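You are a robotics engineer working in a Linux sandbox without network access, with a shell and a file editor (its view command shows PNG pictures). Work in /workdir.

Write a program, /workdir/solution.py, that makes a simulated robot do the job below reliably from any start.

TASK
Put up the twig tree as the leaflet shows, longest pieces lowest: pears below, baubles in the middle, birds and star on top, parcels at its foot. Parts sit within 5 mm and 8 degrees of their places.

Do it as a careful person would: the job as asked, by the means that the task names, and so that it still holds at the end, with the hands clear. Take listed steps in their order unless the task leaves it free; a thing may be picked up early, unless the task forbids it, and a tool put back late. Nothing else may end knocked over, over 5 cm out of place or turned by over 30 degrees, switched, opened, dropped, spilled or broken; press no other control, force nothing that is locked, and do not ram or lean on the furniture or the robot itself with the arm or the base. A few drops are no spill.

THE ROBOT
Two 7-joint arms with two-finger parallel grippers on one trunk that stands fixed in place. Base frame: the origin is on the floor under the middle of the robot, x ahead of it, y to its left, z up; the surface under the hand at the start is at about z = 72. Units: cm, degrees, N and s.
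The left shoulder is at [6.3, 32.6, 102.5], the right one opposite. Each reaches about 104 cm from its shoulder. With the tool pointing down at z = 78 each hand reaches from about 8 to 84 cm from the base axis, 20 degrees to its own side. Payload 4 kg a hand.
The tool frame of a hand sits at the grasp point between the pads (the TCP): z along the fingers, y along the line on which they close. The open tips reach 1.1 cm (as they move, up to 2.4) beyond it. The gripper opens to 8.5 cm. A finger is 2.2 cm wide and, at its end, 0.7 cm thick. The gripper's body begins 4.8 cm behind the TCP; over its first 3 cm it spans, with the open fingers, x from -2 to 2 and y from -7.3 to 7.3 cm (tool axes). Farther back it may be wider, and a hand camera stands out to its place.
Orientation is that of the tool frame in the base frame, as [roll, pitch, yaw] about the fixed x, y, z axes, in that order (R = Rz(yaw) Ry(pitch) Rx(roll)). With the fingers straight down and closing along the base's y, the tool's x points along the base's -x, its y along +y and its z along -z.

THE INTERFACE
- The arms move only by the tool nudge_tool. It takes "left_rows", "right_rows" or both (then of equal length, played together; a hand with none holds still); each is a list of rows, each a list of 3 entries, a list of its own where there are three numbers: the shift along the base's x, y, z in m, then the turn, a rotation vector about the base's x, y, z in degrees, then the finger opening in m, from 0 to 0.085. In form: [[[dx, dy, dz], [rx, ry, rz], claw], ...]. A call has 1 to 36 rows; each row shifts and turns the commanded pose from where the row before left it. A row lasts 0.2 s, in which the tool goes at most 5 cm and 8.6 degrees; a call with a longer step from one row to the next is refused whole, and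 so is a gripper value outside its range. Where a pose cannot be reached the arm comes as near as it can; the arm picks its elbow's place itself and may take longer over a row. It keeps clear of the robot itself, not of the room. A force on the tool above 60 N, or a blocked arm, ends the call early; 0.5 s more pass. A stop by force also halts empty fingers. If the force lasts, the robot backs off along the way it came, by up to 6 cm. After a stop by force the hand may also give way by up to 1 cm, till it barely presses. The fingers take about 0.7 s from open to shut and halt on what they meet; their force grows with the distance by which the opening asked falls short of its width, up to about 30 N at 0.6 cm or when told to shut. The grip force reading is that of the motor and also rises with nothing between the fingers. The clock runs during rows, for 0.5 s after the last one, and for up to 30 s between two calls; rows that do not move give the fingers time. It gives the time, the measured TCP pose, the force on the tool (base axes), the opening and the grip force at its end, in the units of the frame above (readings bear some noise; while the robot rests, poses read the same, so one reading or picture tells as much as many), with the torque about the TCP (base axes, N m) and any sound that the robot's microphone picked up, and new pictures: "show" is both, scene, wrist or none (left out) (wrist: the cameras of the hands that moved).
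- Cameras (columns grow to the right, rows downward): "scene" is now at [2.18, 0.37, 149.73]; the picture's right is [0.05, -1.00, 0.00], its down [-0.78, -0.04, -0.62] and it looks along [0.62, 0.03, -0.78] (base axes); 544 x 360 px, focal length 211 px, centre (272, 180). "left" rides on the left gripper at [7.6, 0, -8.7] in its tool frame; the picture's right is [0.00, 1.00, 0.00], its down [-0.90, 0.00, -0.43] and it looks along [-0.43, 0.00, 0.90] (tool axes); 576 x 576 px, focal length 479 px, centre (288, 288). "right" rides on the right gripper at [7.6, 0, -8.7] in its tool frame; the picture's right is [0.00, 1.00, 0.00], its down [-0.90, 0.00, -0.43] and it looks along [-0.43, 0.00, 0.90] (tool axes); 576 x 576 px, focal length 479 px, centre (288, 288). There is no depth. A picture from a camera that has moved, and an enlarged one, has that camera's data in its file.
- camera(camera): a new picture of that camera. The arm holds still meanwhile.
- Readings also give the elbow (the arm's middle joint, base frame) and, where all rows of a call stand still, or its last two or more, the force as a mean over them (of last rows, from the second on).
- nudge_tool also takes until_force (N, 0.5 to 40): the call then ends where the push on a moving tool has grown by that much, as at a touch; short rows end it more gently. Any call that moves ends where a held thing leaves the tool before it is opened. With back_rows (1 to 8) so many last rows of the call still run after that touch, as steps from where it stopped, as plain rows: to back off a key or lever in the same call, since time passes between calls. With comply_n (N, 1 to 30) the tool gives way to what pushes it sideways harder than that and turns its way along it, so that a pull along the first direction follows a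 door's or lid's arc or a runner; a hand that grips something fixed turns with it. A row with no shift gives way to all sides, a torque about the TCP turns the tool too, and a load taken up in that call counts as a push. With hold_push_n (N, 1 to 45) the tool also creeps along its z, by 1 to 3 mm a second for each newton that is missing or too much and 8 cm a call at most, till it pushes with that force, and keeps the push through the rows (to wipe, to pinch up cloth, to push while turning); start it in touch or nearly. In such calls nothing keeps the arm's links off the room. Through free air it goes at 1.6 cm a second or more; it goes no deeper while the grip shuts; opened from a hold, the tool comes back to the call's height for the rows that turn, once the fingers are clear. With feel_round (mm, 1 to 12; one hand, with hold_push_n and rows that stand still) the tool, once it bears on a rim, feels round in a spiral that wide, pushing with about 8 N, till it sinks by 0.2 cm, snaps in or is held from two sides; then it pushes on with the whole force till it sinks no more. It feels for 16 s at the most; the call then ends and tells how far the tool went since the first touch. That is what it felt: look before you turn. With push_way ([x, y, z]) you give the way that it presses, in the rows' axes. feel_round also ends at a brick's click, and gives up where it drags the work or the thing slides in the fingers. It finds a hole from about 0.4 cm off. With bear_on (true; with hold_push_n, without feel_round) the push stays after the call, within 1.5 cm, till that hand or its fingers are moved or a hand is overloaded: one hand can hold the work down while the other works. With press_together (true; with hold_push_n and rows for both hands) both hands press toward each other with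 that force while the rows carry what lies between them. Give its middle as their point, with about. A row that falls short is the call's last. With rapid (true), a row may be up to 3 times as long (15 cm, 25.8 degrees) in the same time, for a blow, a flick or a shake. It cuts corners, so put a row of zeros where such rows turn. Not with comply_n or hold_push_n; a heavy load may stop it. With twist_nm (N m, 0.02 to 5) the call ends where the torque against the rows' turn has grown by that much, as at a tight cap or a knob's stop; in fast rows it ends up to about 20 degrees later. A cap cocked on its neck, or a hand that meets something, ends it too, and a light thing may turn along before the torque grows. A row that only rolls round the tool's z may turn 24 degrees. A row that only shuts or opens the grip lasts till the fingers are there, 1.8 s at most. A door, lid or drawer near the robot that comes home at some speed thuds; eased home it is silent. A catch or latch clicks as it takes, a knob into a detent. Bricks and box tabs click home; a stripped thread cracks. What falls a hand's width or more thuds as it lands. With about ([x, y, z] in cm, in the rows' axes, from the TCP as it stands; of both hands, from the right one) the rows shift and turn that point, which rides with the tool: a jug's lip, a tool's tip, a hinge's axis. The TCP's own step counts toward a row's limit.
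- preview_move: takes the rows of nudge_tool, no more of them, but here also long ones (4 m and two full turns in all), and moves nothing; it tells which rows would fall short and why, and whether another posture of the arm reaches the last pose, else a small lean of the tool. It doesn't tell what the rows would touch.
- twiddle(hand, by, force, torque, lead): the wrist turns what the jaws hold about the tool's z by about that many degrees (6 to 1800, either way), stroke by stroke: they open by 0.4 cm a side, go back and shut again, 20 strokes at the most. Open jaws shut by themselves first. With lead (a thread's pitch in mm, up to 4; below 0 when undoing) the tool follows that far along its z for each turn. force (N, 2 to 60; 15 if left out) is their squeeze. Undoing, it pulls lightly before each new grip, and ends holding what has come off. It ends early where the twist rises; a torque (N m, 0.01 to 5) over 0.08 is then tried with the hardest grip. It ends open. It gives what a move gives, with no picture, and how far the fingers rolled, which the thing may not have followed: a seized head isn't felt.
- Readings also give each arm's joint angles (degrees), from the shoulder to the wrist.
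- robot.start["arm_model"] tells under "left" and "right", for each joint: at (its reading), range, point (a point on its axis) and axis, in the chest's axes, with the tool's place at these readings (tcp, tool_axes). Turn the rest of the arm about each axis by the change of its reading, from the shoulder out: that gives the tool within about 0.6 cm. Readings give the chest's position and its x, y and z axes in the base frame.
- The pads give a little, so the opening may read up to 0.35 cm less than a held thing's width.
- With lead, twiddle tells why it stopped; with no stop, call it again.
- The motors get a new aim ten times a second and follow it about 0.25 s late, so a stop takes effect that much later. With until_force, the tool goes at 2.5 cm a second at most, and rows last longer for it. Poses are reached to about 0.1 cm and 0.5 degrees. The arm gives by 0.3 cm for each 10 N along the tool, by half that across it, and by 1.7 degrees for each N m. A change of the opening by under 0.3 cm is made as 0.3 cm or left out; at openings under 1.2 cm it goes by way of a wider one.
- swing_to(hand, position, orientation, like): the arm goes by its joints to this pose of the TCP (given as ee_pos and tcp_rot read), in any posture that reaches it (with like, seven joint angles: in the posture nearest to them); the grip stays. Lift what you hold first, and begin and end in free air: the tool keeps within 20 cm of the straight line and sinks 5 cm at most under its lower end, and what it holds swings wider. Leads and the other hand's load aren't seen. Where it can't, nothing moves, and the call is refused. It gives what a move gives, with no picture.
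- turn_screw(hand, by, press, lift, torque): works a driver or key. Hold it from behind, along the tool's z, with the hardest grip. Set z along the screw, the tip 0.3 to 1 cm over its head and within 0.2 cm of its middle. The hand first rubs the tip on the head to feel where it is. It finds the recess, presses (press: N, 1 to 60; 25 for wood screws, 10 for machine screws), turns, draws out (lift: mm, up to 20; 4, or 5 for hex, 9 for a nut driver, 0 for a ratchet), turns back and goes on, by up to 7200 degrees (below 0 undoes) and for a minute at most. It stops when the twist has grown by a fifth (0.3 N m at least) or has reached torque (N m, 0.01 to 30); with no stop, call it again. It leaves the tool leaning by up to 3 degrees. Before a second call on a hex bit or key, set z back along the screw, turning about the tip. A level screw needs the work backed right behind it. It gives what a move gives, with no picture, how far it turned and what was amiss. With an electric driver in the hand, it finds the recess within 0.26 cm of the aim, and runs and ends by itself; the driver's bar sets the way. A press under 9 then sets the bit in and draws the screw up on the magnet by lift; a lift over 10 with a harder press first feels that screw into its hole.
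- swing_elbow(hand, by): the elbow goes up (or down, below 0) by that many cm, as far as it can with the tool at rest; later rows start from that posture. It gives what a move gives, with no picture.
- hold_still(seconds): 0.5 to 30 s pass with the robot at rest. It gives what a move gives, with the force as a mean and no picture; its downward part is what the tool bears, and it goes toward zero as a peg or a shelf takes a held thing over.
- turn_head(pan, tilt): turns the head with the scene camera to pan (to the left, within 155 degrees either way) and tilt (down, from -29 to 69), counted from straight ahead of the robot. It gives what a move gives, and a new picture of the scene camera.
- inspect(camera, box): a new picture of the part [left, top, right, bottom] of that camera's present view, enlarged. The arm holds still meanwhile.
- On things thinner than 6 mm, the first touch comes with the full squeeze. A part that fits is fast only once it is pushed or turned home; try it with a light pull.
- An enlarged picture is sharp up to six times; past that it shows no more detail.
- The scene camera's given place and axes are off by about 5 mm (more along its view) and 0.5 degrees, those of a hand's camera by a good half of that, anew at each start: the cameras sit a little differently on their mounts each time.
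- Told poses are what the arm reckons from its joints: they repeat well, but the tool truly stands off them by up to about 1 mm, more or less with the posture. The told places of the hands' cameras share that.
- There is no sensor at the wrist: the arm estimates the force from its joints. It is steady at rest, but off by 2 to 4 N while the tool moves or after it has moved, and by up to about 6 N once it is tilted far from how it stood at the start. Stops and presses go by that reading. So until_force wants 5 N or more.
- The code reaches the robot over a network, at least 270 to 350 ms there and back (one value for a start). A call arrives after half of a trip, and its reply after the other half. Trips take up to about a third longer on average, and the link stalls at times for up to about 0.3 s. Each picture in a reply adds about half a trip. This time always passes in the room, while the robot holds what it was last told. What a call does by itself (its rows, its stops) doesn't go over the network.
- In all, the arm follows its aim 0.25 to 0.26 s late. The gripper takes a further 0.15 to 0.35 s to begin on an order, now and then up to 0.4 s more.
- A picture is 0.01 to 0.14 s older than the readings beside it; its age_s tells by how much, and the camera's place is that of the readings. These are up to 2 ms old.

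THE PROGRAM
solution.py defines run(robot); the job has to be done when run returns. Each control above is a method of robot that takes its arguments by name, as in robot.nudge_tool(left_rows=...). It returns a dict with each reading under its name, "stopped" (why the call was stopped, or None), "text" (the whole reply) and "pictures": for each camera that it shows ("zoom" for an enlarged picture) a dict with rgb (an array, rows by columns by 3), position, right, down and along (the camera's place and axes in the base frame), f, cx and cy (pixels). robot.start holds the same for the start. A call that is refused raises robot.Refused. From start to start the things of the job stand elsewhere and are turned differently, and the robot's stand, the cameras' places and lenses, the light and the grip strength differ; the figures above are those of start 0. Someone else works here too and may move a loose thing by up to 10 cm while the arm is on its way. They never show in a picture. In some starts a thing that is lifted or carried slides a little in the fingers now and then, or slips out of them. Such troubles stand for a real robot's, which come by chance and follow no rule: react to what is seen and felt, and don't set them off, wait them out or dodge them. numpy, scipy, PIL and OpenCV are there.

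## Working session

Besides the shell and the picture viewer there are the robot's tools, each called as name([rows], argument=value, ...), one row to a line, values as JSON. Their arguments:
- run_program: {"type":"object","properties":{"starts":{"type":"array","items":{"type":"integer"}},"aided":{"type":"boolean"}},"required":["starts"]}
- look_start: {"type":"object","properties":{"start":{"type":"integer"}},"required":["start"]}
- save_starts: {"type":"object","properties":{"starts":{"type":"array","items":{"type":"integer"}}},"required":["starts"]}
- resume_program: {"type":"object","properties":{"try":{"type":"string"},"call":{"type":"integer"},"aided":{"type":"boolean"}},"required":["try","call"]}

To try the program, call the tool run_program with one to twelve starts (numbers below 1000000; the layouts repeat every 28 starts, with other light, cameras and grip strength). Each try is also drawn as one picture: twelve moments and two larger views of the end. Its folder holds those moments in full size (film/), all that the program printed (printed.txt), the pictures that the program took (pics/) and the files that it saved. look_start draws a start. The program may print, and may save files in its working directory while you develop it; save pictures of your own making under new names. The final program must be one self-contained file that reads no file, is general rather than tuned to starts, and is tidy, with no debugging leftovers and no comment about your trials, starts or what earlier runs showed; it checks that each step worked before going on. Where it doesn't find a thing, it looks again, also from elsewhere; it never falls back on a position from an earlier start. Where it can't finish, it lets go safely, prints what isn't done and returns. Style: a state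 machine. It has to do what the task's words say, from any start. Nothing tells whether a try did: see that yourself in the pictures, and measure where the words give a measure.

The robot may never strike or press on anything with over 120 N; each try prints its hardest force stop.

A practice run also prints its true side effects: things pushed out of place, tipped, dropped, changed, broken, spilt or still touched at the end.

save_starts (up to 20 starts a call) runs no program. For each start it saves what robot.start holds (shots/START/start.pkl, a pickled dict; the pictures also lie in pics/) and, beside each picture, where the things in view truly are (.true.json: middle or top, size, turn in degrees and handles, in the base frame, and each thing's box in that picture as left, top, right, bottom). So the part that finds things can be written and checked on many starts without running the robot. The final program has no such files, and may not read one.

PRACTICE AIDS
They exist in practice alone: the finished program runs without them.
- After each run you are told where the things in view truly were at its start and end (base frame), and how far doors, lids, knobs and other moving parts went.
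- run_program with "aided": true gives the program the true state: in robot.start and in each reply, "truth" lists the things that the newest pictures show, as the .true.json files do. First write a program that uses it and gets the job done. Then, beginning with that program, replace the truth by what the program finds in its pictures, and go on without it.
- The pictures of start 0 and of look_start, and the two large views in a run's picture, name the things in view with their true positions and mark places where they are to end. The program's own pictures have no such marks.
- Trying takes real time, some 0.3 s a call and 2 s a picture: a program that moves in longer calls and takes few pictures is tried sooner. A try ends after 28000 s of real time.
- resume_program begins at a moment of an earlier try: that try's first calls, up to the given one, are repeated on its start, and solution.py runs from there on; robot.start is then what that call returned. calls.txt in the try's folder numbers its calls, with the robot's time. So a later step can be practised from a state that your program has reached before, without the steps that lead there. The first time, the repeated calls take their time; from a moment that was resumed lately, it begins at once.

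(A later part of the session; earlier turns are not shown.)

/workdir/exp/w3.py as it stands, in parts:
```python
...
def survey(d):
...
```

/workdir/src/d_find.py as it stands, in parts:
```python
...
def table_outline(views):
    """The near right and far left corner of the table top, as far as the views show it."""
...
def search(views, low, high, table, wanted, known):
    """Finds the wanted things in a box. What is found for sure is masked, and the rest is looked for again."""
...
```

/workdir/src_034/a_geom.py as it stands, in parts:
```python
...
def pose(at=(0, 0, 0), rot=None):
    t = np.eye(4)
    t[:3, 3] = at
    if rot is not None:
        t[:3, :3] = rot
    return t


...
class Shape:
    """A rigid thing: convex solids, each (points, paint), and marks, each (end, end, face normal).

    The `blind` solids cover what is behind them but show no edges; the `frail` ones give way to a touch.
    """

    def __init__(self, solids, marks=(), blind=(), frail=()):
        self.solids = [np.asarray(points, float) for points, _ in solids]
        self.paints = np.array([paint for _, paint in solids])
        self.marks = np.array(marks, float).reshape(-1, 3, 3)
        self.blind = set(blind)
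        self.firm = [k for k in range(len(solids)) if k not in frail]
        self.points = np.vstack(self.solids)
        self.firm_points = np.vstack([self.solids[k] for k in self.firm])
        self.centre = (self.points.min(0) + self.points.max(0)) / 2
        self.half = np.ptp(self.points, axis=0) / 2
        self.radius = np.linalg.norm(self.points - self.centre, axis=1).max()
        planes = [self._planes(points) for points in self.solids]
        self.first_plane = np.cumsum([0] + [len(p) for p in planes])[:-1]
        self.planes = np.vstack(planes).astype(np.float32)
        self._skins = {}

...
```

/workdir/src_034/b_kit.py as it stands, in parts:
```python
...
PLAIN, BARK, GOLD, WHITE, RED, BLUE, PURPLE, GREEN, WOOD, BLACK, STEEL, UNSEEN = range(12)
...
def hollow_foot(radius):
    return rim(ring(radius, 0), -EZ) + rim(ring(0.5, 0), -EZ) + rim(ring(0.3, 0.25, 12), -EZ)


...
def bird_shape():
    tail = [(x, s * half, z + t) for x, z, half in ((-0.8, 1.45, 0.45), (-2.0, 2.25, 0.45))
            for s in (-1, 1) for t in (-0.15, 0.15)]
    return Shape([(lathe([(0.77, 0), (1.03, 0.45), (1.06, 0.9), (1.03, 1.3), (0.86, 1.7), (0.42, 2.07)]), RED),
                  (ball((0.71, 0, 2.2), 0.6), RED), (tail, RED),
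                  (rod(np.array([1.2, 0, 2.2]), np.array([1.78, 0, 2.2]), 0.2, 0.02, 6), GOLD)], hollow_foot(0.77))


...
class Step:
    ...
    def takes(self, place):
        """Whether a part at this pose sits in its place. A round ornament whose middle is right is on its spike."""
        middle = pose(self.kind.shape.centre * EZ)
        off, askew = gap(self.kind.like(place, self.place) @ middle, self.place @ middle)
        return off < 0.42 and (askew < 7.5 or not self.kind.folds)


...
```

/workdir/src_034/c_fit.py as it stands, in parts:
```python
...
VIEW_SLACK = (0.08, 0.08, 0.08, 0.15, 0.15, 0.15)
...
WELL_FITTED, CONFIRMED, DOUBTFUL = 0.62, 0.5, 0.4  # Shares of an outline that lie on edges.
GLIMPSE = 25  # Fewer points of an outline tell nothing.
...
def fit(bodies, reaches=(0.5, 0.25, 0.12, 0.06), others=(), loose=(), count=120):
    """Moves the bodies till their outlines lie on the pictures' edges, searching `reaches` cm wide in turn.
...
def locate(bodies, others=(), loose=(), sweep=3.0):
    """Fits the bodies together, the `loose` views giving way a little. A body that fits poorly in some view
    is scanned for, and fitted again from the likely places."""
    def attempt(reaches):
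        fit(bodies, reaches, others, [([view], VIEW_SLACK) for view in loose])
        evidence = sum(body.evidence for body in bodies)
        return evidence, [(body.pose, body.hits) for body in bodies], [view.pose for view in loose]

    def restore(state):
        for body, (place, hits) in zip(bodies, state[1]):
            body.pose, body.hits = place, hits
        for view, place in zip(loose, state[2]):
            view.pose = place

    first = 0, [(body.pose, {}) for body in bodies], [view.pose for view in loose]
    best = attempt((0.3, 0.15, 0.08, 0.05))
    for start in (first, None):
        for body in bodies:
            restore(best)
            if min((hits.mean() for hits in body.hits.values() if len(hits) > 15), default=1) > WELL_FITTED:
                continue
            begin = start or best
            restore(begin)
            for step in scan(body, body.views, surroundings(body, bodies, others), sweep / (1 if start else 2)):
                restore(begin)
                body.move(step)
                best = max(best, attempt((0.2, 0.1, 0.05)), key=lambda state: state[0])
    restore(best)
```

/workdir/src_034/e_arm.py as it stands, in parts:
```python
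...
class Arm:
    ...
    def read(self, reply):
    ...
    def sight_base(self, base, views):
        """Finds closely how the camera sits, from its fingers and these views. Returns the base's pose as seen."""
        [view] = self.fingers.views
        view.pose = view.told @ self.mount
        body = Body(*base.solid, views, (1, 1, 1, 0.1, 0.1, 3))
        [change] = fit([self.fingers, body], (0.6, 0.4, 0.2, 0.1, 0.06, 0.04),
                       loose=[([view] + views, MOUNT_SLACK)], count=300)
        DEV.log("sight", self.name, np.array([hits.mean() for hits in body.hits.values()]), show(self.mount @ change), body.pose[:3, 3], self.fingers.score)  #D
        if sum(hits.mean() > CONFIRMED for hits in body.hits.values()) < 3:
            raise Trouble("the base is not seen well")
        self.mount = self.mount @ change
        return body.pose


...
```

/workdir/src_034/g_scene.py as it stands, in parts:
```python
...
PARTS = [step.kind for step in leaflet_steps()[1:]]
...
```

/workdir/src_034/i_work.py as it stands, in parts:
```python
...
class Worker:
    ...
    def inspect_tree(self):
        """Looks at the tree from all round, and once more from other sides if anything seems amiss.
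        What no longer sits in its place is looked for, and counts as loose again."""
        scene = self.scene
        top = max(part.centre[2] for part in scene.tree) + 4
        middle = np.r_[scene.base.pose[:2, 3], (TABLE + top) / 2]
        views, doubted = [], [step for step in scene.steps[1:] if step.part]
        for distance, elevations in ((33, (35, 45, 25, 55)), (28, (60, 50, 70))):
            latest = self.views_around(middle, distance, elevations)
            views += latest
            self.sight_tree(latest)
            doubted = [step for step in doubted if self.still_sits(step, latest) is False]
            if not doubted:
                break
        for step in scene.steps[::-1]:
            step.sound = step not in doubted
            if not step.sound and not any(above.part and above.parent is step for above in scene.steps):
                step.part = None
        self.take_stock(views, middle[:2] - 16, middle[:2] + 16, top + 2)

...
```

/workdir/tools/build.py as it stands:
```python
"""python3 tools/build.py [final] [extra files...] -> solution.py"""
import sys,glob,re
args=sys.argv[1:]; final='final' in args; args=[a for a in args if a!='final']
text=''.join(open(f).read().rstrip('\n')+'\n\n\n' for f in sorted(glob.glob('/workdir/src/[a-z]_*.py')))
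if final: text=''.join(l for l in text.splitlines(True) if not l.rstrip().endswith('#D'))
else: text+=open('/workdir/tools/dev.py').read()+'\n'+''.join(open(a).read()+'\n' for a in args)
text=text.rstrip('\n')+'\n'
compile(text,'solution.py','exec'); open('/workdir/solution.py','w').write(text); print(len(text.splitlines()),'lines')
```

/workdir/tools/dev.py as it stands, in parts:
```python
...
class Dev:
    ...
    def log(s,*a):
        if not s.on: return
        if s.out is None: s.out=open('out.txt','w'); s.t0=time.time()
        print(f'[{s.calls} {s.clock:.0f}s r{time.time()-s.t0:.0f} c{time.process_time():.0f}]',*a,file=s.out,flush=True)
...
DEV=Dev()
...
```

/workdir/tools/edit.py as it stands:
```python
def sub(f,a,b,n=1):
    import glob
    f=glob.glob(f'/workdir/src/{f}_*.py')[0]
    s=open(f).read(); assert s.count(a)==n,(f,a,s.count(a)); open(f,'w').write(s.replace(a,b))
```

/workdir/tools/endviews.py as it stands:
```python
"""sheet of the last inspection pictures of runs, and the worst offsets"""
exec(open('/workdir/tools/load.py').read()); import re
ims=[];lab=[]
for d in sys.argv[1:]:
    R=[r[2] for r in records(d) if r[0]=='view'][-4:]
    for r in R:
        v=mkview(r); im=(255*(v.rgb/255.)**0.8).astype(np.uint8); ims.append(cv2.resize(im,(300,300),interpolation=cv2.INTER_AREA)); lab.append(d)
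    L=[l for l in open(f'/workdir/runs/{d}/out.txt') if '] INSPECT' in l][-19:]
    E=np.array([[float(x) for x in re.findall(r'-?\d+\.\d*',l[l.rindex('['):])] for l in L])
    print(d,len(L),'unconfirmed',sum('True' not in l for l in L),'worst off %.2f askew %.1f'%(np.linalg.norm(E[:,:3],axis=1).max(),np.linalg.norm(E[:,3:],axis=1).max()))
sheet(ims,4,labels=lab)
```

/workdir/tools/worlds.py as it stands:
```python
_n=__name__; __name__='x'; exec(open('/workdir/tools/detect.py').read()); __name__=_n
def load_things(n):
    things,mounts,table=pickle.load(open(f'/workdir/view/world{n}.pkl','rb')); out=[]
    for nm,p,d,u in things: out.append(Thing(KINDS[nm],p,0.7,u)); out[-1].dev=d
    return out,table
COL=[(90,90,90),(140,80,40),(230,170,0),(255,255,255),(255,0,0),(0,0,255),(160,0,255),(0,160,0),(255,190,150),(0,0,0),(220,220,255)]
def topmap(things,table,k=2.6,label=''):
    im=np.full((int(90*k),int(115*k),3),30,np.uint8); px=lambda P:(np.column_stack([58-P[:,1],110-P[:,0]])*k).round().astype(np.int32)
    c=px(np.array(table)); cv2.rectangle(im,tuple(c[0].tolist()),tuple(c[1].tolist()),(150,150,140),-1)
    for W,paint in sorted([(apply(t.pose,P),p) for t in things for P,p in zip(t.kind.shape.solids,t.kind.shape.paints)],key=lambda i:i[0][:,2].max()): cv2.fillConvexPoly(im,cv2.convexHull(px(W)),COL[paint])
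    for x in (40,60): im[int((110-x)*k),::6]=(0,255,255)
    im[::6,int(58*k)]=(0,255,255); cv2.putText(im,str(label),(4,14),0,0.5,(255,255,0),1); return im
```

```bash
cd /workdir; grep "pick white" runs/034_start333/out.txt | cut -c1-120; python3 - <<'EOF'
exec(open('/workdir/exp/w3.py').read().split("if __name__")[0])
vs,things=survey('034_start333'); table=table_outline(vs)
known=[t for t in things if t.kind.flat]
found=search(vs,(*table[0],72.15),(*table[1],82),table,PARTS,known)
print([(t.kind.name,round(float(t.merit),2),t.dev,t.pose[:3,3]) for t in found if t.merit<0.45])
EOF
python3 - <<'EOF'
exec(open('tools/edit.py').read())
sub('a','''    The `blind` solids cover what is behind them but show no edges; the `frail` ones give way to a touch.
    """

    def __init__(self, solids, marks=(), blind=(), frail=()):''','''    The `blind` solids cover what is behind them but show no edges; the `frail` ones give way to a touch.
    A `vague` shape keeps most of its outline when it is turned a little.
    """

    def __init__(self, solids, marks=(), blind=(), frail=(), vague=False):''')
sub('a','''        self.blind = set(blind)
''','''        self.blind, self.vague = set(blind), vague
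''')
sub('b','''0.2, 0.02, 6), GOLD)], hollow_foot(0.77))''','''0.2, 0.02, 6), GOLD)],
                 hollow_foot(0.77), vague=True)''')
sub('c','''A body that fits poorly in some view
    is scanned for, and fitted again from the likely places."""''','''A body that is vague, or that fits poorly
    in some view, is scanned for and fitted again from the likely places."""''')
sub('c','''            if min((hits.mean() for hits in body.hits.values() if len(hits) > 15), default=1) > WELL_FITTED:
                continue
''','''            poorest = min((hits.mean() for hits in body.hits.values() if len(hits) > 15), default=1)
            if poorest > WELL_FITTED and not (body.shape.vague and body.seen > GLIMPSE):
                continue
''')
sub('b','(askew < 7.5 or','(askew < 6 or')
sub('i','''            step.sound = step not in doubted
            if not step.sound and not any(above.part and above.parent is step for above in scene.steps):
                step.part = None
''','''            borne = [above for above in scene.steps if above.part and above.parent is step]
            step.sound = step not in doubted or any(above.sound for above in borne)
            if not step.sound and not borne:
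                step.part = None
''')
sub('e','''        DEV.log("sight", self.name,''','''        fit([body], (0.2, 0.1, 0.06), loose=[([each], VIEW_SLACK) for each in views], count=300)
        DEV.log("sight", self.name,''')
EOF
python3 exp/c2.py 034_start333 034_start342 034_start262 025_start110 025_start107 | grep sight
```

```text
[526 1091s r1635 c235] pick white parcel [ 57.71 -33.56  72.  ] 0.4 right 2.4 3.8 [ 0.08  0.25 -0.97]
[('long branch', 0.42, (0.5123906135559082, np.float64(0.49484848484848487)), array([61.567, 31.305, 74.138])), ('white parcel', 0.42, (0.6444432139396667, np.float64(0.3292857142857143)), array([ 57.68 , -33.575,  72.055])), ('medium branch', 0.36, (0.47728222608566284, np.float64(0.5603333333333333)), array([64.749, 44.233, 73.067])), ('medium branch', 0.34, (0.4432394206523895, np.float64(0.6021666666666667)), array([77.448, 32.037, 73.332])), ('short branch', 0.33, (0.417855829000473, np.float64(0.6424074074074074)), array([44.311, 36.742, 73.044])), ('long branch', 0.33, (0.4234936535358429, np.float64(0.5972727272727273)), array([41.612,  9.309, 73.951])), ('short branch', 0.3, (0.38721197843551636, np.float64(0.6262962962962962)), array([67.654, 22.989, 72.757]))]
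    sight left [0.804 0.923 0.797 0.848 0.95 ] [ 0.066  0.148  0.287 -0.082 -0.14  -0.557] [65.279  6.967 71.78 ] 0.7967534065246582
    sight right [0.863 0.94  0.838 0.879 0.973] [ 0.036  0.011 -0.472 -0.009 -0.091 -0.172] [65.09   7.109 71.949] 0.9585173726081848
    sight left [0.835 0.942 0.821 0.858 0.965] [-0.235  0.122 -0.044  0.117 -0.094 -0.005] [64.648  3.261 71.931] 0.9595381021499634
    sight right [0.786 0.922 0.791 0.825 0.955] [ 0.123  0.094 -0.636  0.01   0.021 -0.423] [64.626  3.402 72.085] 0.6482261419296265
    sight left [0.759 0.907 0.787 0.808 0.912] [ 0.009 -0.103  0.102  0.025 -0.241  0.117] [61.267 10.847 71.952] 0.6010963320732117
    sight right [0.822 0.95  0.845 0.88  0.961] [ 0.108  0.194 -0.286  0.034 -0.553  1.016] [61.449 10.517 72.205] 0.5367960333824158
    sight left [0.807 0.93  0.841 0.855 0.951] [ 0.051  0.17  -0.062  0.107 -0.248  0.097] [59.199 -0.901 71.967] 0.7877731323242188
    sight right [0.811 0.926 0.839 0.845 0.942] [ 0.111  0.272  0.782  0.051 -0.226  0.185] [59.408 -0.767 71.945] 0.9108473658561707
    sight left [0.864 0.955 0.848 0.873 0.968] [ 0.169  0.238  0.222  0.192 -0.068  0.085] [62.999  1.658 71.801] 0.5563110709190369
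    sight right [0.815 0.941 0.834 0.858 0.953] [-0.002 -0.186 -0.384 -0.258 -0.408  0.243] [63.03   1.946 72.005] 0.8695205450057983
```

```bash
cd /workdir; python3 tools/build.py && timeout 500 python3 tools/fake.py 3 2>&1 | tail -3; df -h /workdir | tail -1
```

```text
2842 lines
3 30s [47. -8.] [47. -8.] put 0 ho 3 swing4 elbow43 rows2400 cal5 insp44 The tree is up.
/dev/vda        252G   18G   64G  23% /
```

run_program(starts=[333,342,62,111,112,113,114,115,116,117,118,119])

```text
start 333: the program ran to its end; ended at 1303 s after 604 calls; force stops 0; side effects: none; picture: runs/035_start333/film.png
truly, at the start (base frame, cm): tree base middle [65.2, 7.0, 74.6], turned 26.0 degrees; tiny parcel middle [46.6, -25.0, 73.2], turned -127.0 degrees; tiny parcel middle [57.7, -33.6, 73.2], turned -107.0 degrees; tiny parcel middle [33.7, -3.9, 73.2], turned 113.0 degrees; long trunk piece middle [66.1, -11.9, 76.6], turned -94.0 degrees; long branch middle [43.8, 12.8, 73.1], turned 59.0 degrees; tree pear middle [68.6, -22.2, 73.9], turned -160.0 degrees; long branch middle [61.4, 35.1, 75.7], turned 91.0 degrees; tree pear middle [74.0, -34.6, 73.9], turned -114.0 degrees; medium trunk piece middle [46.9, -10.6, 75.3], turned 1.0 degrees; medium branch middle [61.9, 45.6, 73.3], turned 129.0 degrees; tree bauble middle [74.8, -20.6, 73.2], turned -83.0 degrees; medium branch middle [74.4, 33.5, 72.9], turned 139.0 degrees; tree bauble middle [80.1, -22.9, 73.2], turned -128.0 degrees; short trunk piece middle [58.7, -11.4, 75.2], turned -94.0 degrees; short branch middle [43.8, 39.1, 73.1], turned 133.0 degrees
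truly, at the end (base frame, cm): tree base middle [53.9, 5.2, 74.6], turned 25.0 degrees; tiny parcel middle [50.8, 0.5, 74.6], turned 25.0 degrees; tiny parcel middle [56.3, 0.1, 74.6], turned 26.0 degrees; tiny parcel middle [59.5, 4.5, 74.6], turned 115.0 degrees; long trunk piece middle [53.9, 5.2, 79.6], turned -155.0 degrees; long branch middle [59.5, 7.8, 84.8], turned 25.0 degrees; tree pear middle [44.8, 1.0, 88.6], turned -20.0 degrees; long branch middle [48.4, 2.6, 84.8], turned -155.0 degrees; tree pear middle [63.1, 9.4, 88.6], turned -94.0 degrees; medium trunk piece middle [53.9, 5.2, 85.3], turned 115.0 degrees; medium branch middle [56.1, 0.5, 89.9], turned -65.0 degrees; tree bauble middle [57.4, -2.2, 92.9], turned 4.0 degrees; medium branch middle [51.7, 9.9, 89.9], turned 115.0 degrees; tree bauble middle [50.4, 12.6, 92.9], turned -154.0 degrees; short trunk piece middle [53.9, 5.2, 89.6], turned -155.0 degrees; short branch middle [50.1, 3.4, 93.5], turned -155.0 degrees
The tree is up.

start 342: the program ran to its end; ended at 1179 s after 573 calls; force stops 0; side effects: none; picture: runs/035_start342/film.png
truly, at the start (base frame, cm): tree base middle [64.6, 3.4, 74.6], turned 114.0 degrees; tiny parcel middle [48.4, -31.3, 73.2], turned -121.0 degrees; tiny parcel middle [41.6, -33.8, 73.2], turned -24.0 degrees; tiny parcel middle [42.1, -14.5, 73.2], turned -57.0 degrees; long trunk piece middle [68.3, -15.3, 76.6], turned -98.0 degrees; long branch middle [45.2, -6.0, 73.1], turned -77.0 degrees; tree pear middle [62.1, -26.6, 73.9], turned -77.0 degrees; long branch middle [83.8, 36.4, 73.1], turned 11.0 degrees; tree pear middle [65.6, -33.2, 73.9], turned -92.0 degrees; medium trunk piece middle [53.8, -13.4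, 75.9], turned -98.0 degrees; medium branch middle [70.6, 34.8, 73.3], turned -171.0 degrees; tree bauble middle [73.7, -25.0, 73.2], turned -117.0 degrees; medium branch middle [59.9, 18.4, 72.9], turned -19.0 degrees; tree bauble middle [85.6, -33.7, 73.2], turned -105.0 degrees; short trunk piece middle [61.0, -14.3, 75.2], turned -98.0 degrees; short branch middle [82.3, 24.2, 73.1], turned -25.0 degrees
truly, at the end (base frame, cm): tree base middle [57.3, 2.2, 74.6], turned 118.0 degrees; tiny parcel middle [62.2, -0.6, 74.6], turned 28.0 degrees; tiny parcel middle [62.3, 4.8, 74.6], turned 29.0 degrees; tiny parcel middle [57.7, 7.8, 74.6], turned 118.0 degrees; long trunk piece middle [57.3, 2.2, 79.6], turned -62.0 degrees; long branch middle [54.4, 7.6, 84.8], turned 118.0 degrees; tree pear middle [62.1, -6.7, 88.6], turned -141.0 degrees; long branch middle [60.2, -3.2, 84.8], turned -62.0 degrees; tree pear middle [52.5, 11.1, 88.6], turned 154.0 degrees; medium trunk piece middle [57.3, 2.2, 85.3], turned -151.0 degrees; medium branch middle [52.8, -0.3, 89.9], turned -151.0 degrees; tree bauble middle [50.2, -1.8, 92.9], turned -98.0 degrees; medium branch middle [61.8, 4.7, 89.9], turned 29.0 degrees; tree bauble middle [64.5, 6.3, 92.9], turned -45.0 degrees; short trunk piece middle [57.3, 2.2, 89.6], turned -61.0 degrees; short branch middle [59.4, -1.5, 93.5], turned -61.0 degrees
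The tree is up.

start 62: the program ran to its end; ended at 1249 s after 583 calls; force stops 0; side effects: none; picture: runs/035_start62/film.png
truly, at the start (base frame, cm): tree base middle [64.6, 3.4, 74.6], turned 114.0 degrees; tiny parcel middle [48.4, -31.4, 73.2], turned -121.0 degrees; tiny parcel middle [41.5, -33.8, 73.2], turned -24.0 degrees; tiny parcel middle [42.0, -14.5, 73.2], turned -57.0 degrees; long trunk piece middle [68.3, -15.3, 76.6], turned -98.0 degrees; long branch middle [45.2, -6.0, 73.1], turned -77.0 degrees; tree pear middle [62.1, -26.7, 73.9], turned -77.0 degrees; long branch middle [83.8, 36.3, 73.1], turned 11.0 degrees; tree pear middle [65.6, -33.2, 73.9], turned -92.0 degrees; medium trunk piece middle [53.7, -13.4, 75.9], turned -98.0 degrees; medium branch middle [70.6, 34.8, 73.3], turned -171.0 degrees; tree bauble middle [73.7, -25.0, 73.2], turned -117.0 degrees; medium branch middle [59.9, 18.4, 72.9], turned -19.0 degrees; tree bauble middle [85.6, -33.7, 73.2], turned -105.0 degrees; short trunk piece middle [61.0, -14.4, 75.2], turned -98.0 degrees; short branch middle [82.3, 24.1, 73.1], turned -25.0 degrees
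truly, at the end (base frame, cm): tree base middle [57.7, 1.9, 74.6], turned 121.0 degrees; tiny parcel middle [62.8, -0.7, 74.6], turned 31.0 degrees; tiny parcel middle [62.5, 4.8, 74.6], turned -149.0 degrees; tiny parcel middle [57.9, 7.6, 74.6], turned 121.0 degrees; long trunk piece middle [57.7, 1.9, 79.6], turned 121.0 degrees; long branch middle [54.6, 7.1, 84.8], turned 121.0 degrees; tree pear middle [52.4, 10.6, 88.6], turned 88.0 degrees; long branch middle [60.9, -3.3, 84.8], turned -59.0 degrees; tree pear middle [63.0, -6.7, 88.6], turned -90.0 degrees; medium trunk piece middle [57.7, 1.9, 85.3], turned -149.0 degrees; medium branch middle [53.3, -0.8, 89.9], turned -148.0 degrees; tree bauble middle [64.8, 6.2, 92.9], turned -63.0 degrees; medium branch middle [62.1, 4.6, 89.9], turned 31.0 degrees; tree bauble middle [50.8, -2.4, 92.9], turned 59.0 degrees; short trunk piece middle [57.7, 1.9, 89.6], turned -59.0 degrees; short branch middle [59.9, -1.7, 93.5], turned -59.0 degrees
The tree is up.

start 111: the program ran to its end; ended at 1204 s after 576 calls; force stops 0; side effects: none; picture: runs/035_start111/film.png
truly, at the start (base frame, cm): tree base middle [63.5, -6.8, 74.6], turned -177.0 degrees; tiny parcel middle [48.0, -27.2, 73.2], turned 112.0 degrees; tiny parcel middle [47.8, -36.5, 73.2], turned -14.0 degrees; tiny parcel middle [33.6, -18.6, 73.2], turned -47.0 degrees; long trunk piece middle [66.9, -20.5, 76.6], turned -90.0 degrees; long branch middle [51.8, 33.0, 73.1], turned 146.0 degrees; tree pear middle [63.9, -29.9, 73.9], turned -38.0 degrees; long branch middle [74.8, 32.4, 73.1], turned -108.0 degrees; tree pear middle [54.8, -35.1, 73.9], turned -147.0 degrees; medium trunk piece middle [41.4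, -17.5, 75.3], turned -164.0 degrees; medium branch middle [67.8, 10.8, 72.9], turned 12.0 degrees; tree bauble middle [75.3, -29.0, 73.2], turned 166.0 degrees; medium branch middle [50.8, 11.6, 73.3], turned -10.0 degrees; tree bauble middle [73.9, -39.5, 73.2], turned 119.0 degrees; short trunk piece middle [59.5, -20.5, 75.2], turned -90.0 degrees; short branch middle [50.6, -12.3, 73.1], turned -3.0 degrees
truly, at the end (base frame, cm): tree base middle [58.0, -1.3, 74.6], turned -179.0 degrees; tiny parcel middle [62.8, 1.8, 74.6], turned -180.0 degrees; tiny parcel middle [58.0, 4.2, 74.6], turned 91.0 degrees; tiny parcel middle [53.2, 1.6, 74.6], turned 91.0 degrees; long trunk piece middle [58.0, -1.3, 79.6], turned -179.0 degrees; long branch middle [64.1, -1.2, 84.8], turned 1.0 degrees; tree pear middle [68.1, -1.2, 88.6], turned -26.0 degrees; long branch middle [51.9, -1.4, 84.8], turned -179.0 degrees; tree pear middle [47.9, -1.5, 88.6], turned 50.0 degrees; medium trunk piece middle [58.0, -1.3, 85.3], turned -90.0 degrees; medium branch middle [58.1, -6.5, 89.9], turned -90.0 degrees; tree bauble middle [58.0, 6.9, 92.9], turned -179.0 degrees; medium branch middle [58.0, 3.8, 89.9], turned 90.0 degrees; tree bauble middle [58.0, -9.5, 92.9], turned 59.0 degrees; short trunk piece middle [58.1, -1.3, 89.6], turned 180.0 degrees; short branch middle [53.9, -1.3, 93.5], turned 180.0 degrees
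The tree is up.

start 112: the program ran to its end; ended at 1336 s after 605 calls; force stops 0; side effects: none; picture: runs/035_start112/film.png
truly, at the start (base frame, cm): tree base middle [64.8, 12.7, 74.6], turned -92.0 degrees; tiny parcel middle [53.6, -21.6, 73.2], turned 170.0 degrees; tiny parcel middle [48.6, -27.9, 73.2], turned -141.0 degrees; tiny parcel middle [48.5, -0.5, 73.2], turned -41.0 degrees; long trunk piece middle [72.3, 2.7, 73.0], turned 25.0 degrees; long branch middle [57.8, 28.0, 73.1], turned -173.0 degrees; tree pear middle [68.6, -17.8, 73.9], turned 125.0 degrees; long branch middle [70.7, 53.4, 73.1], turned 63.0 degrees; tree pear middle [69.5, -23.4, 73.9], turned -37.0 degrees; medium trunk piece middle [58.8, -5.7, 75.9], turned -86.0 degrees; medium branch middle [46.1, 14.8, 72.9], turned -110.0 degrees; tree bauble middle [85.5, -16.5, 73.2], turned -118.0 degrees; medium branch middle [83.6, 37.6, 73.3], turned -156.0 degrees; tree bauble middle [74.8, -17.3, 73.2], turned 82.0 degrees; short trunk piece middle [66.1, -5.1, 75.2], turned -86.0 degrees; short branch middle [67.4, 27.8, 73.1], turned -58.0 degrees
truly, at the end (base frame, cm): tree base middle [47.1, 12.6, 74.6], turned -91.0 degrees; tiny parcel middle [44.3, 17.5, 74.6], turned 88.0 degrees; tiny parcel middle [41.5, 12.7, 74.6], turned 89.0 degrees; tiny parcel middle [44.0, 7.8, 74.6], turned -1.0 degrees; long trunk piece middle [47.2, 12.6, 79.6], turned -92.0 degrees; long branch middle [47.0, 6.5, 84.8], turned -92.0 degrees; tree pear middle [47.5, 22.7, 88.6], turned 75.0 degrees; long branch middle [47.3, 18.7, 84.8], turned 88.0 degrees; tree pear middle [46.9, 2.5, 88.6], turned 165.0 degrees; medium trunk piece middle [47.2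, 12.6, 85.3], turned -3.0 degrees; medium branch middle [42.0, 12.8, 89.9], turned 177.0 degrees; tree bauble middle [39.0, 13.0, 92.9], turned -71.0 degrees; medium branch middle [52.3, 12.4, 89.9], turned -3.0 degrees; tree bauble middle [55.3, 12.3, 92.9], turned 83.0 degrees; short trunk piece middle [47.2, 12.6, 89.6], turned -93.0 degrees; short branch middle [47.4, 16.8, 93.5], turned 87.0 degrees
The tree is up.

start 113: the program ran to its end; ended at 1212 s after 569 calls; force stops 0; side effects: none; picture: runs/035_start113/film.png
truly, at the start (base frame, cm): tree base middle [43.1, 7.2, 74.6], turned 158.0 degrees; tiny parcel middle [52.2, -31.7, 73.2], turned -6.0 degrees; tiny parcel middle [48.1, -41.6, 73.2], turned -179.0 degrees; tiny parcel middle [53.3, -23.0, 73.2], turned -100.0 degrees; long trunk piece middle [65.6, -15.6, 76.0], turned 177.0 degrees; long branch middle [36.1, 32.7, 73.1], turned -69.0 degrees; tree pear middle [61.4, -22.8, 73.9], turned -84.0 degrees; long branch middle [40.8, 23.6, 73.1], turned 167.0 degrees; tree pear middle [65.4, -30.8, 73.9], turned -170.0 degrees; medium trunk piece middle [42.4, -10.4, 75.3], turned 51.0 degrees; medium branch middle [71.2, 23.9, 75.7], turned -90.0 degrees; tree bauble middle [67.3, -24.4, 73.2], turned -73.0 degrees; medium branch middle [73.0, -1.2, 72.9], turned -134.0 degrees; tree bauble middle [73.1, -16.5, 73.2], turned -90.0 degrees; short trunk piece middle [60.1, -10.2, 75.2], turned -89.0 degrees; short branch middle [62.5, 21.8, 73.1], turned 68.0 degrees
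truly, at the end (base frame, cm): tree base middle [43.1, 7.2, 74.6], turned 158.0 degrees; tiny parcel middle [48.6, 8.2, 74.6], turned 157.0 degrees; tiny parcel middle [45.1, 12.4, 74.6], turned -22.0 degrees; tiny parcel middle [39.8, 11.9, 74.6], turned 68.0 degrees; long trunk piece middle [43.1, 7.2, 79.6], turned 158.0 degrees; long branch middle [37.4, 9.5, 84.8], turned 158.0 degrees; tree pear middle [52.4, 3.5, 88.6], turned 161.0 degrees; long branch middle [48.7, 4.9, 84.8], turned -22.0 degrees; tree pear middle [33.7, 11.1, 88.6], turned -84.0 degrees; medium trunk piece middle [43.1, 7.3, 85.3], turned 68.0 degrees; medium branch middle [45.0, 12.0, 89.9], turned 68.0 degrees; tree bauble middle [46.1, 14.8, 92.9], turned -86.0 degrees; medium branch middle [41.1, 2.5, 89.9], turned -112.0 degrees; tree bauble middle [40.0, -0.4, 92.9], turned -20.0 degrees; short trunk piece middle [43.1, 7.3, 89.6], turned 158.0 degrees; short branch middle [39.2, 8.8, 93.5], turned 158.0 degrees
The tree is up.

start 114: the program ran to its end; ended at 1144 s after 562 calls; force stops 0; side effects: none; picture: runs/035_start114/film.png
truly, at the start (base frame, cm): tree base middle [58.3, -1.0, 74.6], turned -85.0 degrees; tiny parcel middle [48.6, -28.5, 73.2], turned -73.0 degrees; tiny parcel middle [37.8, -27.8, 73.2], turned 55.0 degrees; tiny parcel middle [54.2, -24.2, 73.2], turned -94.0 degrees; long trunk piece middle [66.7, -16.0, 76.6], turned -92.0 degrees; long branch middle [66.7, 15.0, 73.1], turned -74.0 degrees; tree pear middle [66.3, -22.8, 73.9], turned -27.0 degrees; long branch middle [42.4, 5.7, 73.1], turned 130.0 degrees; tree pear middle [63.6, -29.2, 73.9], turned 44.0 degrees; medium trunk piece middle [52.0, -15.5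, 75.9], turned -92.0 degrees; medium branch middle [81.2, 33.2, 72.9], turned 9.0 degrees; tree bauble middle [71.4, -26.3, 73.2], turned -82.0 degrees; medium branch middle [58.5, 41.7, 73.3], turned 13.0 degrees; tree bauble middle [84.9, -29.5, 73.2], turned -51.0 degrees; short trunk piece middle [59.3, -15.7, 75.2], turned -92.0 degrees; short branch middle [43.0, -11.7, 73.1], turned 159.0 degrees
truly, at the end (base frame, cm): tree base middle [58.3, -1.0, 74.6], turned -85.0 degrees; tiny parcel middle [54.9, 3.6, 74.6], turned 4.0 degrees; tiny parcel middle [52.7, -1.5, 74.6], turned -175.0 degrees; tiny parcel middle [55.7, -6.1, 74.6], turned -175.0 degrees; long trunk piece middle [58.4, -1.0, 79.6], turned -85.0 degrees; long branch middle [57.9, 5.1, 84.8], turned 95.0 degrees; tree pear middle [59.2, -11.1, 88.6], turned -64.0 degrees; long branch middle [58.8, -7.1, 84.8], turned -85.0 degrees; tree pear middle [57.5, 9.1, 88.6], turned 6.0 degrees; medium trunk piece middle [58.4, -1.0, 85.3], turned -175.0 degrees; medium branch middle [63.5, -0.6, 89.9], turned 5.0 degrees; tree bauble middle [66.5, -0.4, 92.9], turned -50.0 degrees; medium branch middle [53.2, -1.4, 89.9], turned -175.0 degrees; tree bauble middle [50.2, -1.6, 92.9], turned 24.0 degrees; short trunk piece middle [58.4, -1.0, 89.6], turned -86.0 degrees; short branch middle [58.0, 3.2, 93.5], turned 94.0 degrees
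The tree is up.

start 115: the program ran to its end; ended at 1183 s after 574 calls; force stops 0; side effects: none; picture: runs/035_start115/film.png
truly, at the start (base frame, cm): tree base middle [47.3, -8.0, 74.6], turned -3.0 degrees; tiny parcel middle [43.7, -24.0, 73.2], turned 123.0 degrees; tiny parcel middle [68.4, -53.2, 73.2], turned -160.0 degrees; tiny parcel middle [54.7, -34.9, 73.2], turned 168.0 degrees; long trunk piece middle [71.9, -25.5, 76.6], turned -90.0 degrees; long branch middle [54.6, 5.3, 73.1], turned -15.0 degrees; tree pear middle [69.3, -36.5, 73.9], turned -101.0 degrees; long branch middle [55.6, 26.3, 73.1], turned 94.0 degrees; tree pear middle [70.3, -45.0, 73.9], turned 135.0 degrees; medium trunk piece middle [51.2, -26.6, 75.3], turned -91.0 degrees; medium branch middle [77.1, 5.1, 72.9], turned 57.0 degrees; tree bauble middle [80.0, -31.5, 73.2], turned -86.0 degrees; medium branch middle [57.5, -14.4, 73.3], turned 83.0 degrees; tree bauble middle [85.8, -40.7, 73.2], turned -58.0 degrees; short trunk piece middle [72.8, -15.1, 74.6], turned -20.0 degrees; short branch middle [43.6, 2.6, 73.1], turned -70.0 degrees
truly, at the end (base frame, cm): tree base middle [47.3, -8.0, 74.6], turned -3.0 degrees; tiny parcel middle [42.3, -10.8, 74.6], turned -93.0 degrees; tiny parcel middle [47.0, -13.6, 74.6], turned -3.0 degrees; tiny parcel middle [52.0, -11.3, 74.6], turned -3.0 degrees; long trunk piece middle [47.3, -8.0, 79.6], turned -3.0 degrees; long branch middle [41.2, -7.7, 84.8], turned 177.0 degrees; tree pear middle [57.4, -8.6, 88.6], turned 130.0 degrees; long branch middle [53.4, -8.4, 84.8], turned -3.0 degrees; tree pear middle [37.2, -7.4, 88.6], turned -31.0 degrees; medium trunk piece middle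 [47.3, -8.0, 85.3], turned -93.0 degrees; medium branch middle [47.6, -2.9, 89.9], turned 87.0 degrees; tree bauble middle [47.8, 0.2, 92.9], turned -98.0 degrees; medium branch middle [47.0, -13.1, 89.9], turned -93.0 degrees; tree bauble middle [46.9, -16.1, 92.9], turned -47.0 degrees; short trunk piece middle [47.3, -8.0, 89.6], turned 176.0 degrees; short branch middle [51.5, -8.3, 93.5], turned -4.0 degrees
The tree is up.

start 116: the program ran to its end; ended at 1554 s after 684 calls; force stops 0; side effects: none; picture: runs/035_start116/film.png
truly, at the start (base frame, cm): tree base middle [67.4, 5.3, 74.6], turned -87.0 degrees; tiny parcel middle [68.1, -25.0, 73.2], turned 162.0 degrees; tiny parcel middle [44.2, -32.0, 73.2], turned -169.0 degrees; tiny parcel middle [56.9, -26.1, 73.2], turned -117.0 degrees; long trunk piece middle [59.6, -10.8, 76.6], turned -88.0 degrees; long branch middle [70.4, 36.8, 73.1], turned -119.0 degrees; tree pear middle [77.4, -17.5, 73.9], turned 120.0 degrees; long branch middle [46.6, 2.9, 73.1], turned -180.0 degrees; tree pear middle [55.4, -37.3, 73.9], turned 68.0 degrees; medium trunk piece middle [41.0, -14.3, 75.3], turned 24.0 degrees; medium branch middle [49.5, 14.8, 73.3], turned 16.0 degrees; tree bauble middle [69.6, -19.5, 73.2], turned -71.0 degrees; medium branch middle [79.4, -4.6, 72.9], turned 51.0 degrees; tree bauble middle [71.2, -30.8, 73.2], turned -58.0 degrees; short trunk piece middle [52.2, -11.1, 75.2], turned -88.0 degrees; short branch middle [47.6, 26.4, 73.1], turned -128.0 degrees
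truly, at the end (base frame, cm): tree base middle [64.1, 8.3, 74.6], turned -73.0 degrees; tiny parcel middle [59.8, 12.1, 74.6], turned -74.0 degrees; tiny parcel middle [58.8, 6.7, 74.6], turned -73.0 degrees; tiny parcel middle [62.6, 2.9, 74.6], turned -163.0 degrees; long trunk piece middle [64.1, 8.3, 79.6], turned 107.0 degrees; long branch middle [62.4, 14.1, 84.8], turned 107.0 degrees; tree pear middle [61.2, 18.0, 88.6], turned 86.0 degrees; long branch middle [65.9, 2.5, 84.8], turned -73.0 degrees; tree pear middle [67.0, -1.3, 88.6], turned -40.0 degrees; medium trunk piece middle [64.1, 8.3, 85.3], turned -163.0 degrees; medium branch middle [69.0, 9.8, 89.9], turned 17.0 degrees; tree bauble middle [56.3, 5.9, 92.9], turned 87.0 degrees; medium branch middle [59.2, 6.8, 89.9], turned -163.0 degrees; tree bauble middle [71.9, 10.7, 92.9], turned -121.0 degrees; short trunk piece middle [64.1, 8.3, 89.6], turned -73.0 degrees; short branch middle [62.9, 12.3, 93.5], turned 107.0 degrees
The tree is up.

start 117: the program ran to its end; ended at 1304 s after 606 calls; force stops 0; side effects: none; picture: runs/035_start117/film.png
truly, at the start (base frame, cm): tree base middle [67.9, 3.3, 74.6], turned 33.0 degrees; tiny parcel middle [39.2, -24.3, 73.2], turned -77.0 degrees; tiny parcel middle [48.3, -30.0, 73.2], turned -100.0 degrees; tiny parcel middle [52.7, -24.2, 73.2], turned -179.0 degrees; long trunk piece middle [72.3, -16.2, 76.6], turned -91.0 degrees; long branch middle [71.7, 34.3, 73.1], turned 78.0 degrees; tree pear middle [70.9, -26.6, 73.9], turned -154.0 degrees; long branch middle [65.3, 37.5, 73.1], turned -100.0 degrees; tree pear middle [74.8, -40.4, 73.9], turned -24.0 degrees; medium trunk piece middle [43.7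, -10.4, 75.3], turned 62.0 degrees; medium branch middle [53.4, 2.5, 72.9], turned -98.0 degrees; tree bauble middle [76.3, -27.5, 73.2], turned -95.0 degrees; medium branch middle [79.7, 18.8, 73.0], turned -6.0 degrees; tree bauble middle [77.5, -34.5, 73.2], turned -71.0 degrees; short trunk piece middle [52.0, -9.3, 74.6], turned -179.0 degrees; short branch middle [82.9, 24.8, 73.3], turned -117.0 degrees
truly, at the end (base frame, cm): tree base middle [57.0, 3.0, 74.6], turned 37.0 degrees; tiny parcel middle [55.0, -2.2, 74.6], turned 127.0 degrees; tiny parcel middle [60.4, -1.4, 74.6], turned -143.0 degrees; tiny parcel middle [62.7, 3.6, 74.6], turned 37.0 degrees; long trunk piece middle [57.0, 3.0, 79.6], turned -143.0 degrees; long branch middle [52.1, -0.6, 84.8], turned -143.0 degrees; tree pear middle [48.9, -3.0, 88.6], turned 101.0 degrees; long branch middle [61.9, 6.7, 84.8], turned 37.0 degrees; tree pear middle [65.1, 9.1, 88.6], turned -91.0 degrees; medium trunk piece middle [57.0, 3.0, 85.3], turned 127.0 degrees; medium branch middle [60.1, -1.1, 89.9], turned -53.0 degrees; tree bauble middle [52.0, 9.5, 92.9], turned -138.0 degrees; medium branch middle [53.9, 7.1, 89.9], turned 127.0 degrees; tree bauble middle [61.9, -3.5, 92.9], turned -107.0 degrees; short trunk piece middle [57.0, 3.0, 89.6], turned 37.0 degrees; short branch middle [53.6, 0.5, 93.5], turned -143.0 degrees
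The tree is up.

start 118: the program ran to its end; ended at 1234 s after 594 calls; force stops 0; side effects: none; picture: runs/035_start118/film.png
truly, at the start (base frame, cm): tree base middle [64.6, 3.4, 74.6], turned 114.0 degrees; tiny parcel middle [48.4, -31.4, 73.2], turned -121.0 degrees; tiny parcel middle [41.5, -33.8, 73.2], turned -24.0 degrees; tiny parcel middle [42.0, -14.5, 73.2], turned -57.0 degrees; long trunk piece middle [68.3, -15.3, 76.6], turned -98.0 degrees; long branch middle [45.2, -6.0, 73.1], turned -77.0 degrees; tree pear middle [62.1, -26.7, 73.9], turned -77.0 degrees; tree pear middle [65.6, -33.2, 73.9], turned -92.0 degrees; medium trunk piece middle [53.7, -13.4, 75.9], turned -98.0 degrees; medium branch middle [70.6, 34.8, 73.3], turned -171.0 degrees; tree bauble middle [73.7, -25.0, 73.2], turned -117.0 degrees; medium branch middle [59.9, 18.4, 72.9], turned -19.0 degrees; tree bauble middle [85.6, -33.7, 73.2], turned -105.0 degrees; short trunk piece middle [61.0, -14.4, 75.2], turned -98.0 degrees; short branch middle [82.3, 24.1, 73.1], turned -25.0 degrees; tree bird middle [56.0, -23.9, 73.4], turned -161.0 degrees
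truly, at the end (base frame, cm): tree base middle [57.2, 1.9, 74.6], turned 118.0 degrees; tiny parcel middle [62.1, -0.9, 74.6], turned -153.0 degrees; tiny parcel middle [62.1, 4.5, 74.6], turned 28.0 degrees; tiny parcel middle [57.6, 7.5, 74.6], turned 117.0 degrees; long trunk piece middle [57.2, 1.9, 79.6], turned -62.0 degrees; long branch middle [54.3, 7.3, 84.8], turned 118.0 degrees; tree pear middle [61.8, -7.0, 88.6], turned -111.0 degrees; long branch middle [60.0, -3.5, 84.8], turned -62.0 degrees; tree pear middle [52.4, 10.9, 88.6], turned 6.0 degrees; medium trunk piece middle [57.2, 1.9, 85.3], turned 28.0 degrees; medium branch middle [52.6, -0.5, 89.9], turned -152.0 degrees; tree bauble middle [64.4, 5.9, 92.9], turned 1.0 degrees; medium branch middle [61.7, 4.4, 89.9], turned 28.0 degrees; tree bauble middle [49.9, -1.9, 92.9], turned 18.0 degrees; short trunk piece middle [57.1, 1.9, 89.6], turned -62.0 degrees; short branch middle [59.1, -1.7, 93.5], turned -62.0 degrees
The tree is up.

start 119: the program ran to its end; ended at 1259 s after 586 calls; force stops 0; side effects: none; picture: runs/035_start119/film.png
truly, at the start (base frame, cm): tree base middle [70.9, -6.0, 74.6], turned -87.0 degrees; tiny parcel middle [62.6, -32.8, 73.2], turned -58.0 degrees; tiny parcel middle [51.9, -39.8, 73.2], turned -80.0 degrees; tiny parcel middle [50.8, -27.9, 73.2], turned 16.0 degrees; long trunk piece middle [76.9, -20.5, 76.6], turned -90.0 degrees; long branch middle [49.9, 10.1, 73.1], turned -48.0 degrees; tree pear middle [77.6, -29.4, 73.9], turned 8.0 degrees; long branch middle [53.3, -4.2, 73.1], turned 171.0 degrees; tree pear middle [76.2, -34.5, 73.9], turned 25.0 degrees; medium trunk piece middle [51.4, -12.2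, 75.3], turned -96.0 degrees; tree bauble middle [87.8, -29.7, 73.2], turned 4.0 degrees; medium branch middle [71.7, 30.5, 72.9], turned -8.0 degrees; tree bauble middle [90.9, -40.5, 73.2], turned 162.0 degrees; short trunk piece middle [69.5, -20.5, 75.2], turned -90.0 degrees; short branch middle [69.6, 5.9, 73.1], turned -11.0 degrees; tree bird middle [71.6, -29.5, 73.4], turned -163.0 degrees
truly, at the end (base frame, cm): tree base middle [56.2, -5.6, 74.6], turned -96.0 degrees; tiny parcel middle [53.6, -0.6, 74.6], turned 84.0 degrees; tiny parcel middle [50.6, -5.1, 74.6], turned 175.0 degrees; tiny parcel middle [52.8, -10.0, 74.6], turned 175.0 degrees; long trunk piece middle [56.2, -5.6, 79.6], turned -95.0 degrees; long branch middle [55.6, -11.7, 84.8], turned -95.0 degrees; tree pear middle [55.3, -15.6, 88.6], turned 19.0 degrees; long branch middle [56.8, 0.5, 84.8], turned 85.0 degrees; tree pear middle [57.2, 4.5, 88.6], turned 176.0 degrees; medium trunk piece middle [56.2, -5.6, 85.3], turned -5.0 degrees; medium branch middle [51.1, -5.1, 89.9], turned 174.0 degrees; tree bauble middle [64.3, -6.3, 92.9], turned 59.0 degrees; medium branch middle [61.3, -6.1, 89.9], turned -5.0 degrees; tree bauble middle [48.0, -4.8, 92.9], turned -110.0 degrees; short trunk piece middle [56.2, -5.6, 89.6], turned -96.0 degrees; short branch middle [56.6, -1.4, 93.5], turned 84.0 degrees
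The tree is up.
```

```bash
cd /workdir; for d in runs/035*; do echo "$d: $(grep -h TROUBLE $d/out.txt | sed -E 's/ [0-9]+s r[0-9]+ c[0-9]+\] !! TROUBLE/]/' | tr '\n' ';' | cut -c1-600)"; done; grep -h "SITS bird\|INSPECT bird\|INSPECT .* False" runs/035*/out.txt | python3 -c "
import sys,re,numpy as np
for l in sys.stdin:
    v=np.array(re.search(r'\[([^\]]*)\]\s*$',l)[1].split(),float)
    if np.linalg.norm(v[3:])>2.5 or 'False' in l: print(l.strip())
"; python3 tools/endviews.py $(ls runs | grep ^035)
```

```text
runs/035_start111: [106] the fingers missed the white parcel ;[109] the white parcel is not where it was ;
runs/035_start112: [138] the fingers missed the white parcel ;[141] the white parcel is not where it was ;
runs/035_start113: [268] the medium branch is not where it was ;
runs/035_start114: 
runs/035_start115: 
runs/035_start116: [108] the star is not where it was ;[131] the star is not where it was ;[171] the base is not where it was ;[430] the right arm finds no way ;[436] the right arm finds no way ;[441] the right arm finds no way ;[446] the right arm finds no way ;[464] the right arm finds no way ;[469] the right arm finds no way ;[474] the right arm finds no way ;[479] the right arm finds no way ;
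runs/035_start117: [287] the medium branch is not where it was ;
runs/035_start118: [365] a move was stopped: stopped in row 7 (left hand): the held thing left the tool; the commanded pose is now the measured one ;
runs/035_start119: 
runs/035_start333: 
runs/035_start342: [397] a move was stopped: stopped in row 19 (left hand): the arm was blocked (hand on something outside); the commanded pose is now the measured one ;[400] the star is not where it was ;
runs/035_start62: 
035_start111 19 unconfirmed 0 worst off 0.14 askew 2.7
035_start112 19 unconfirmed 0 worst off 0.15 askew 1.8
035_start113 19 unconfirmed 0 worst off 0.13 askew 1.8
035_start114 19 unconfirmed 0 worst off 0.15 askew 1.8
035_start115 19 unconfirmed 0 worst off 0.14 askew 1.7
035_start116 19 unconfirmed 0 worst off 0.14 askew 2.2
035_start117 19 unconfirmed 0 worst off 0.15 askew 2.2
035_start118 19 unconfirmed 0 worst off 0.16 askew 1.6
035_start119 19 unconfirmed 0 worst off 0.13 askew 1.9
035_start333 19 unconfirmed 0 worst off 0.14 askew 1.6
035_start342 19 unconfirmed 0 worst off 0.15 askew 1.7
035_start62 19 unconfirmed 0 worst off 0.13 askew 2.1Traceback (most recent call last):
  File "<string>", line 4, in <module>
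    v=np.array(re.search(r'\[([^\]]*)\]\s*$',l)[1].split(),float)
               ~~~~~~~~~~~~~~~~~~~~~~~~~~~~~~~~^^^
TypeError: 'NoneType' object is not subscriptable
```

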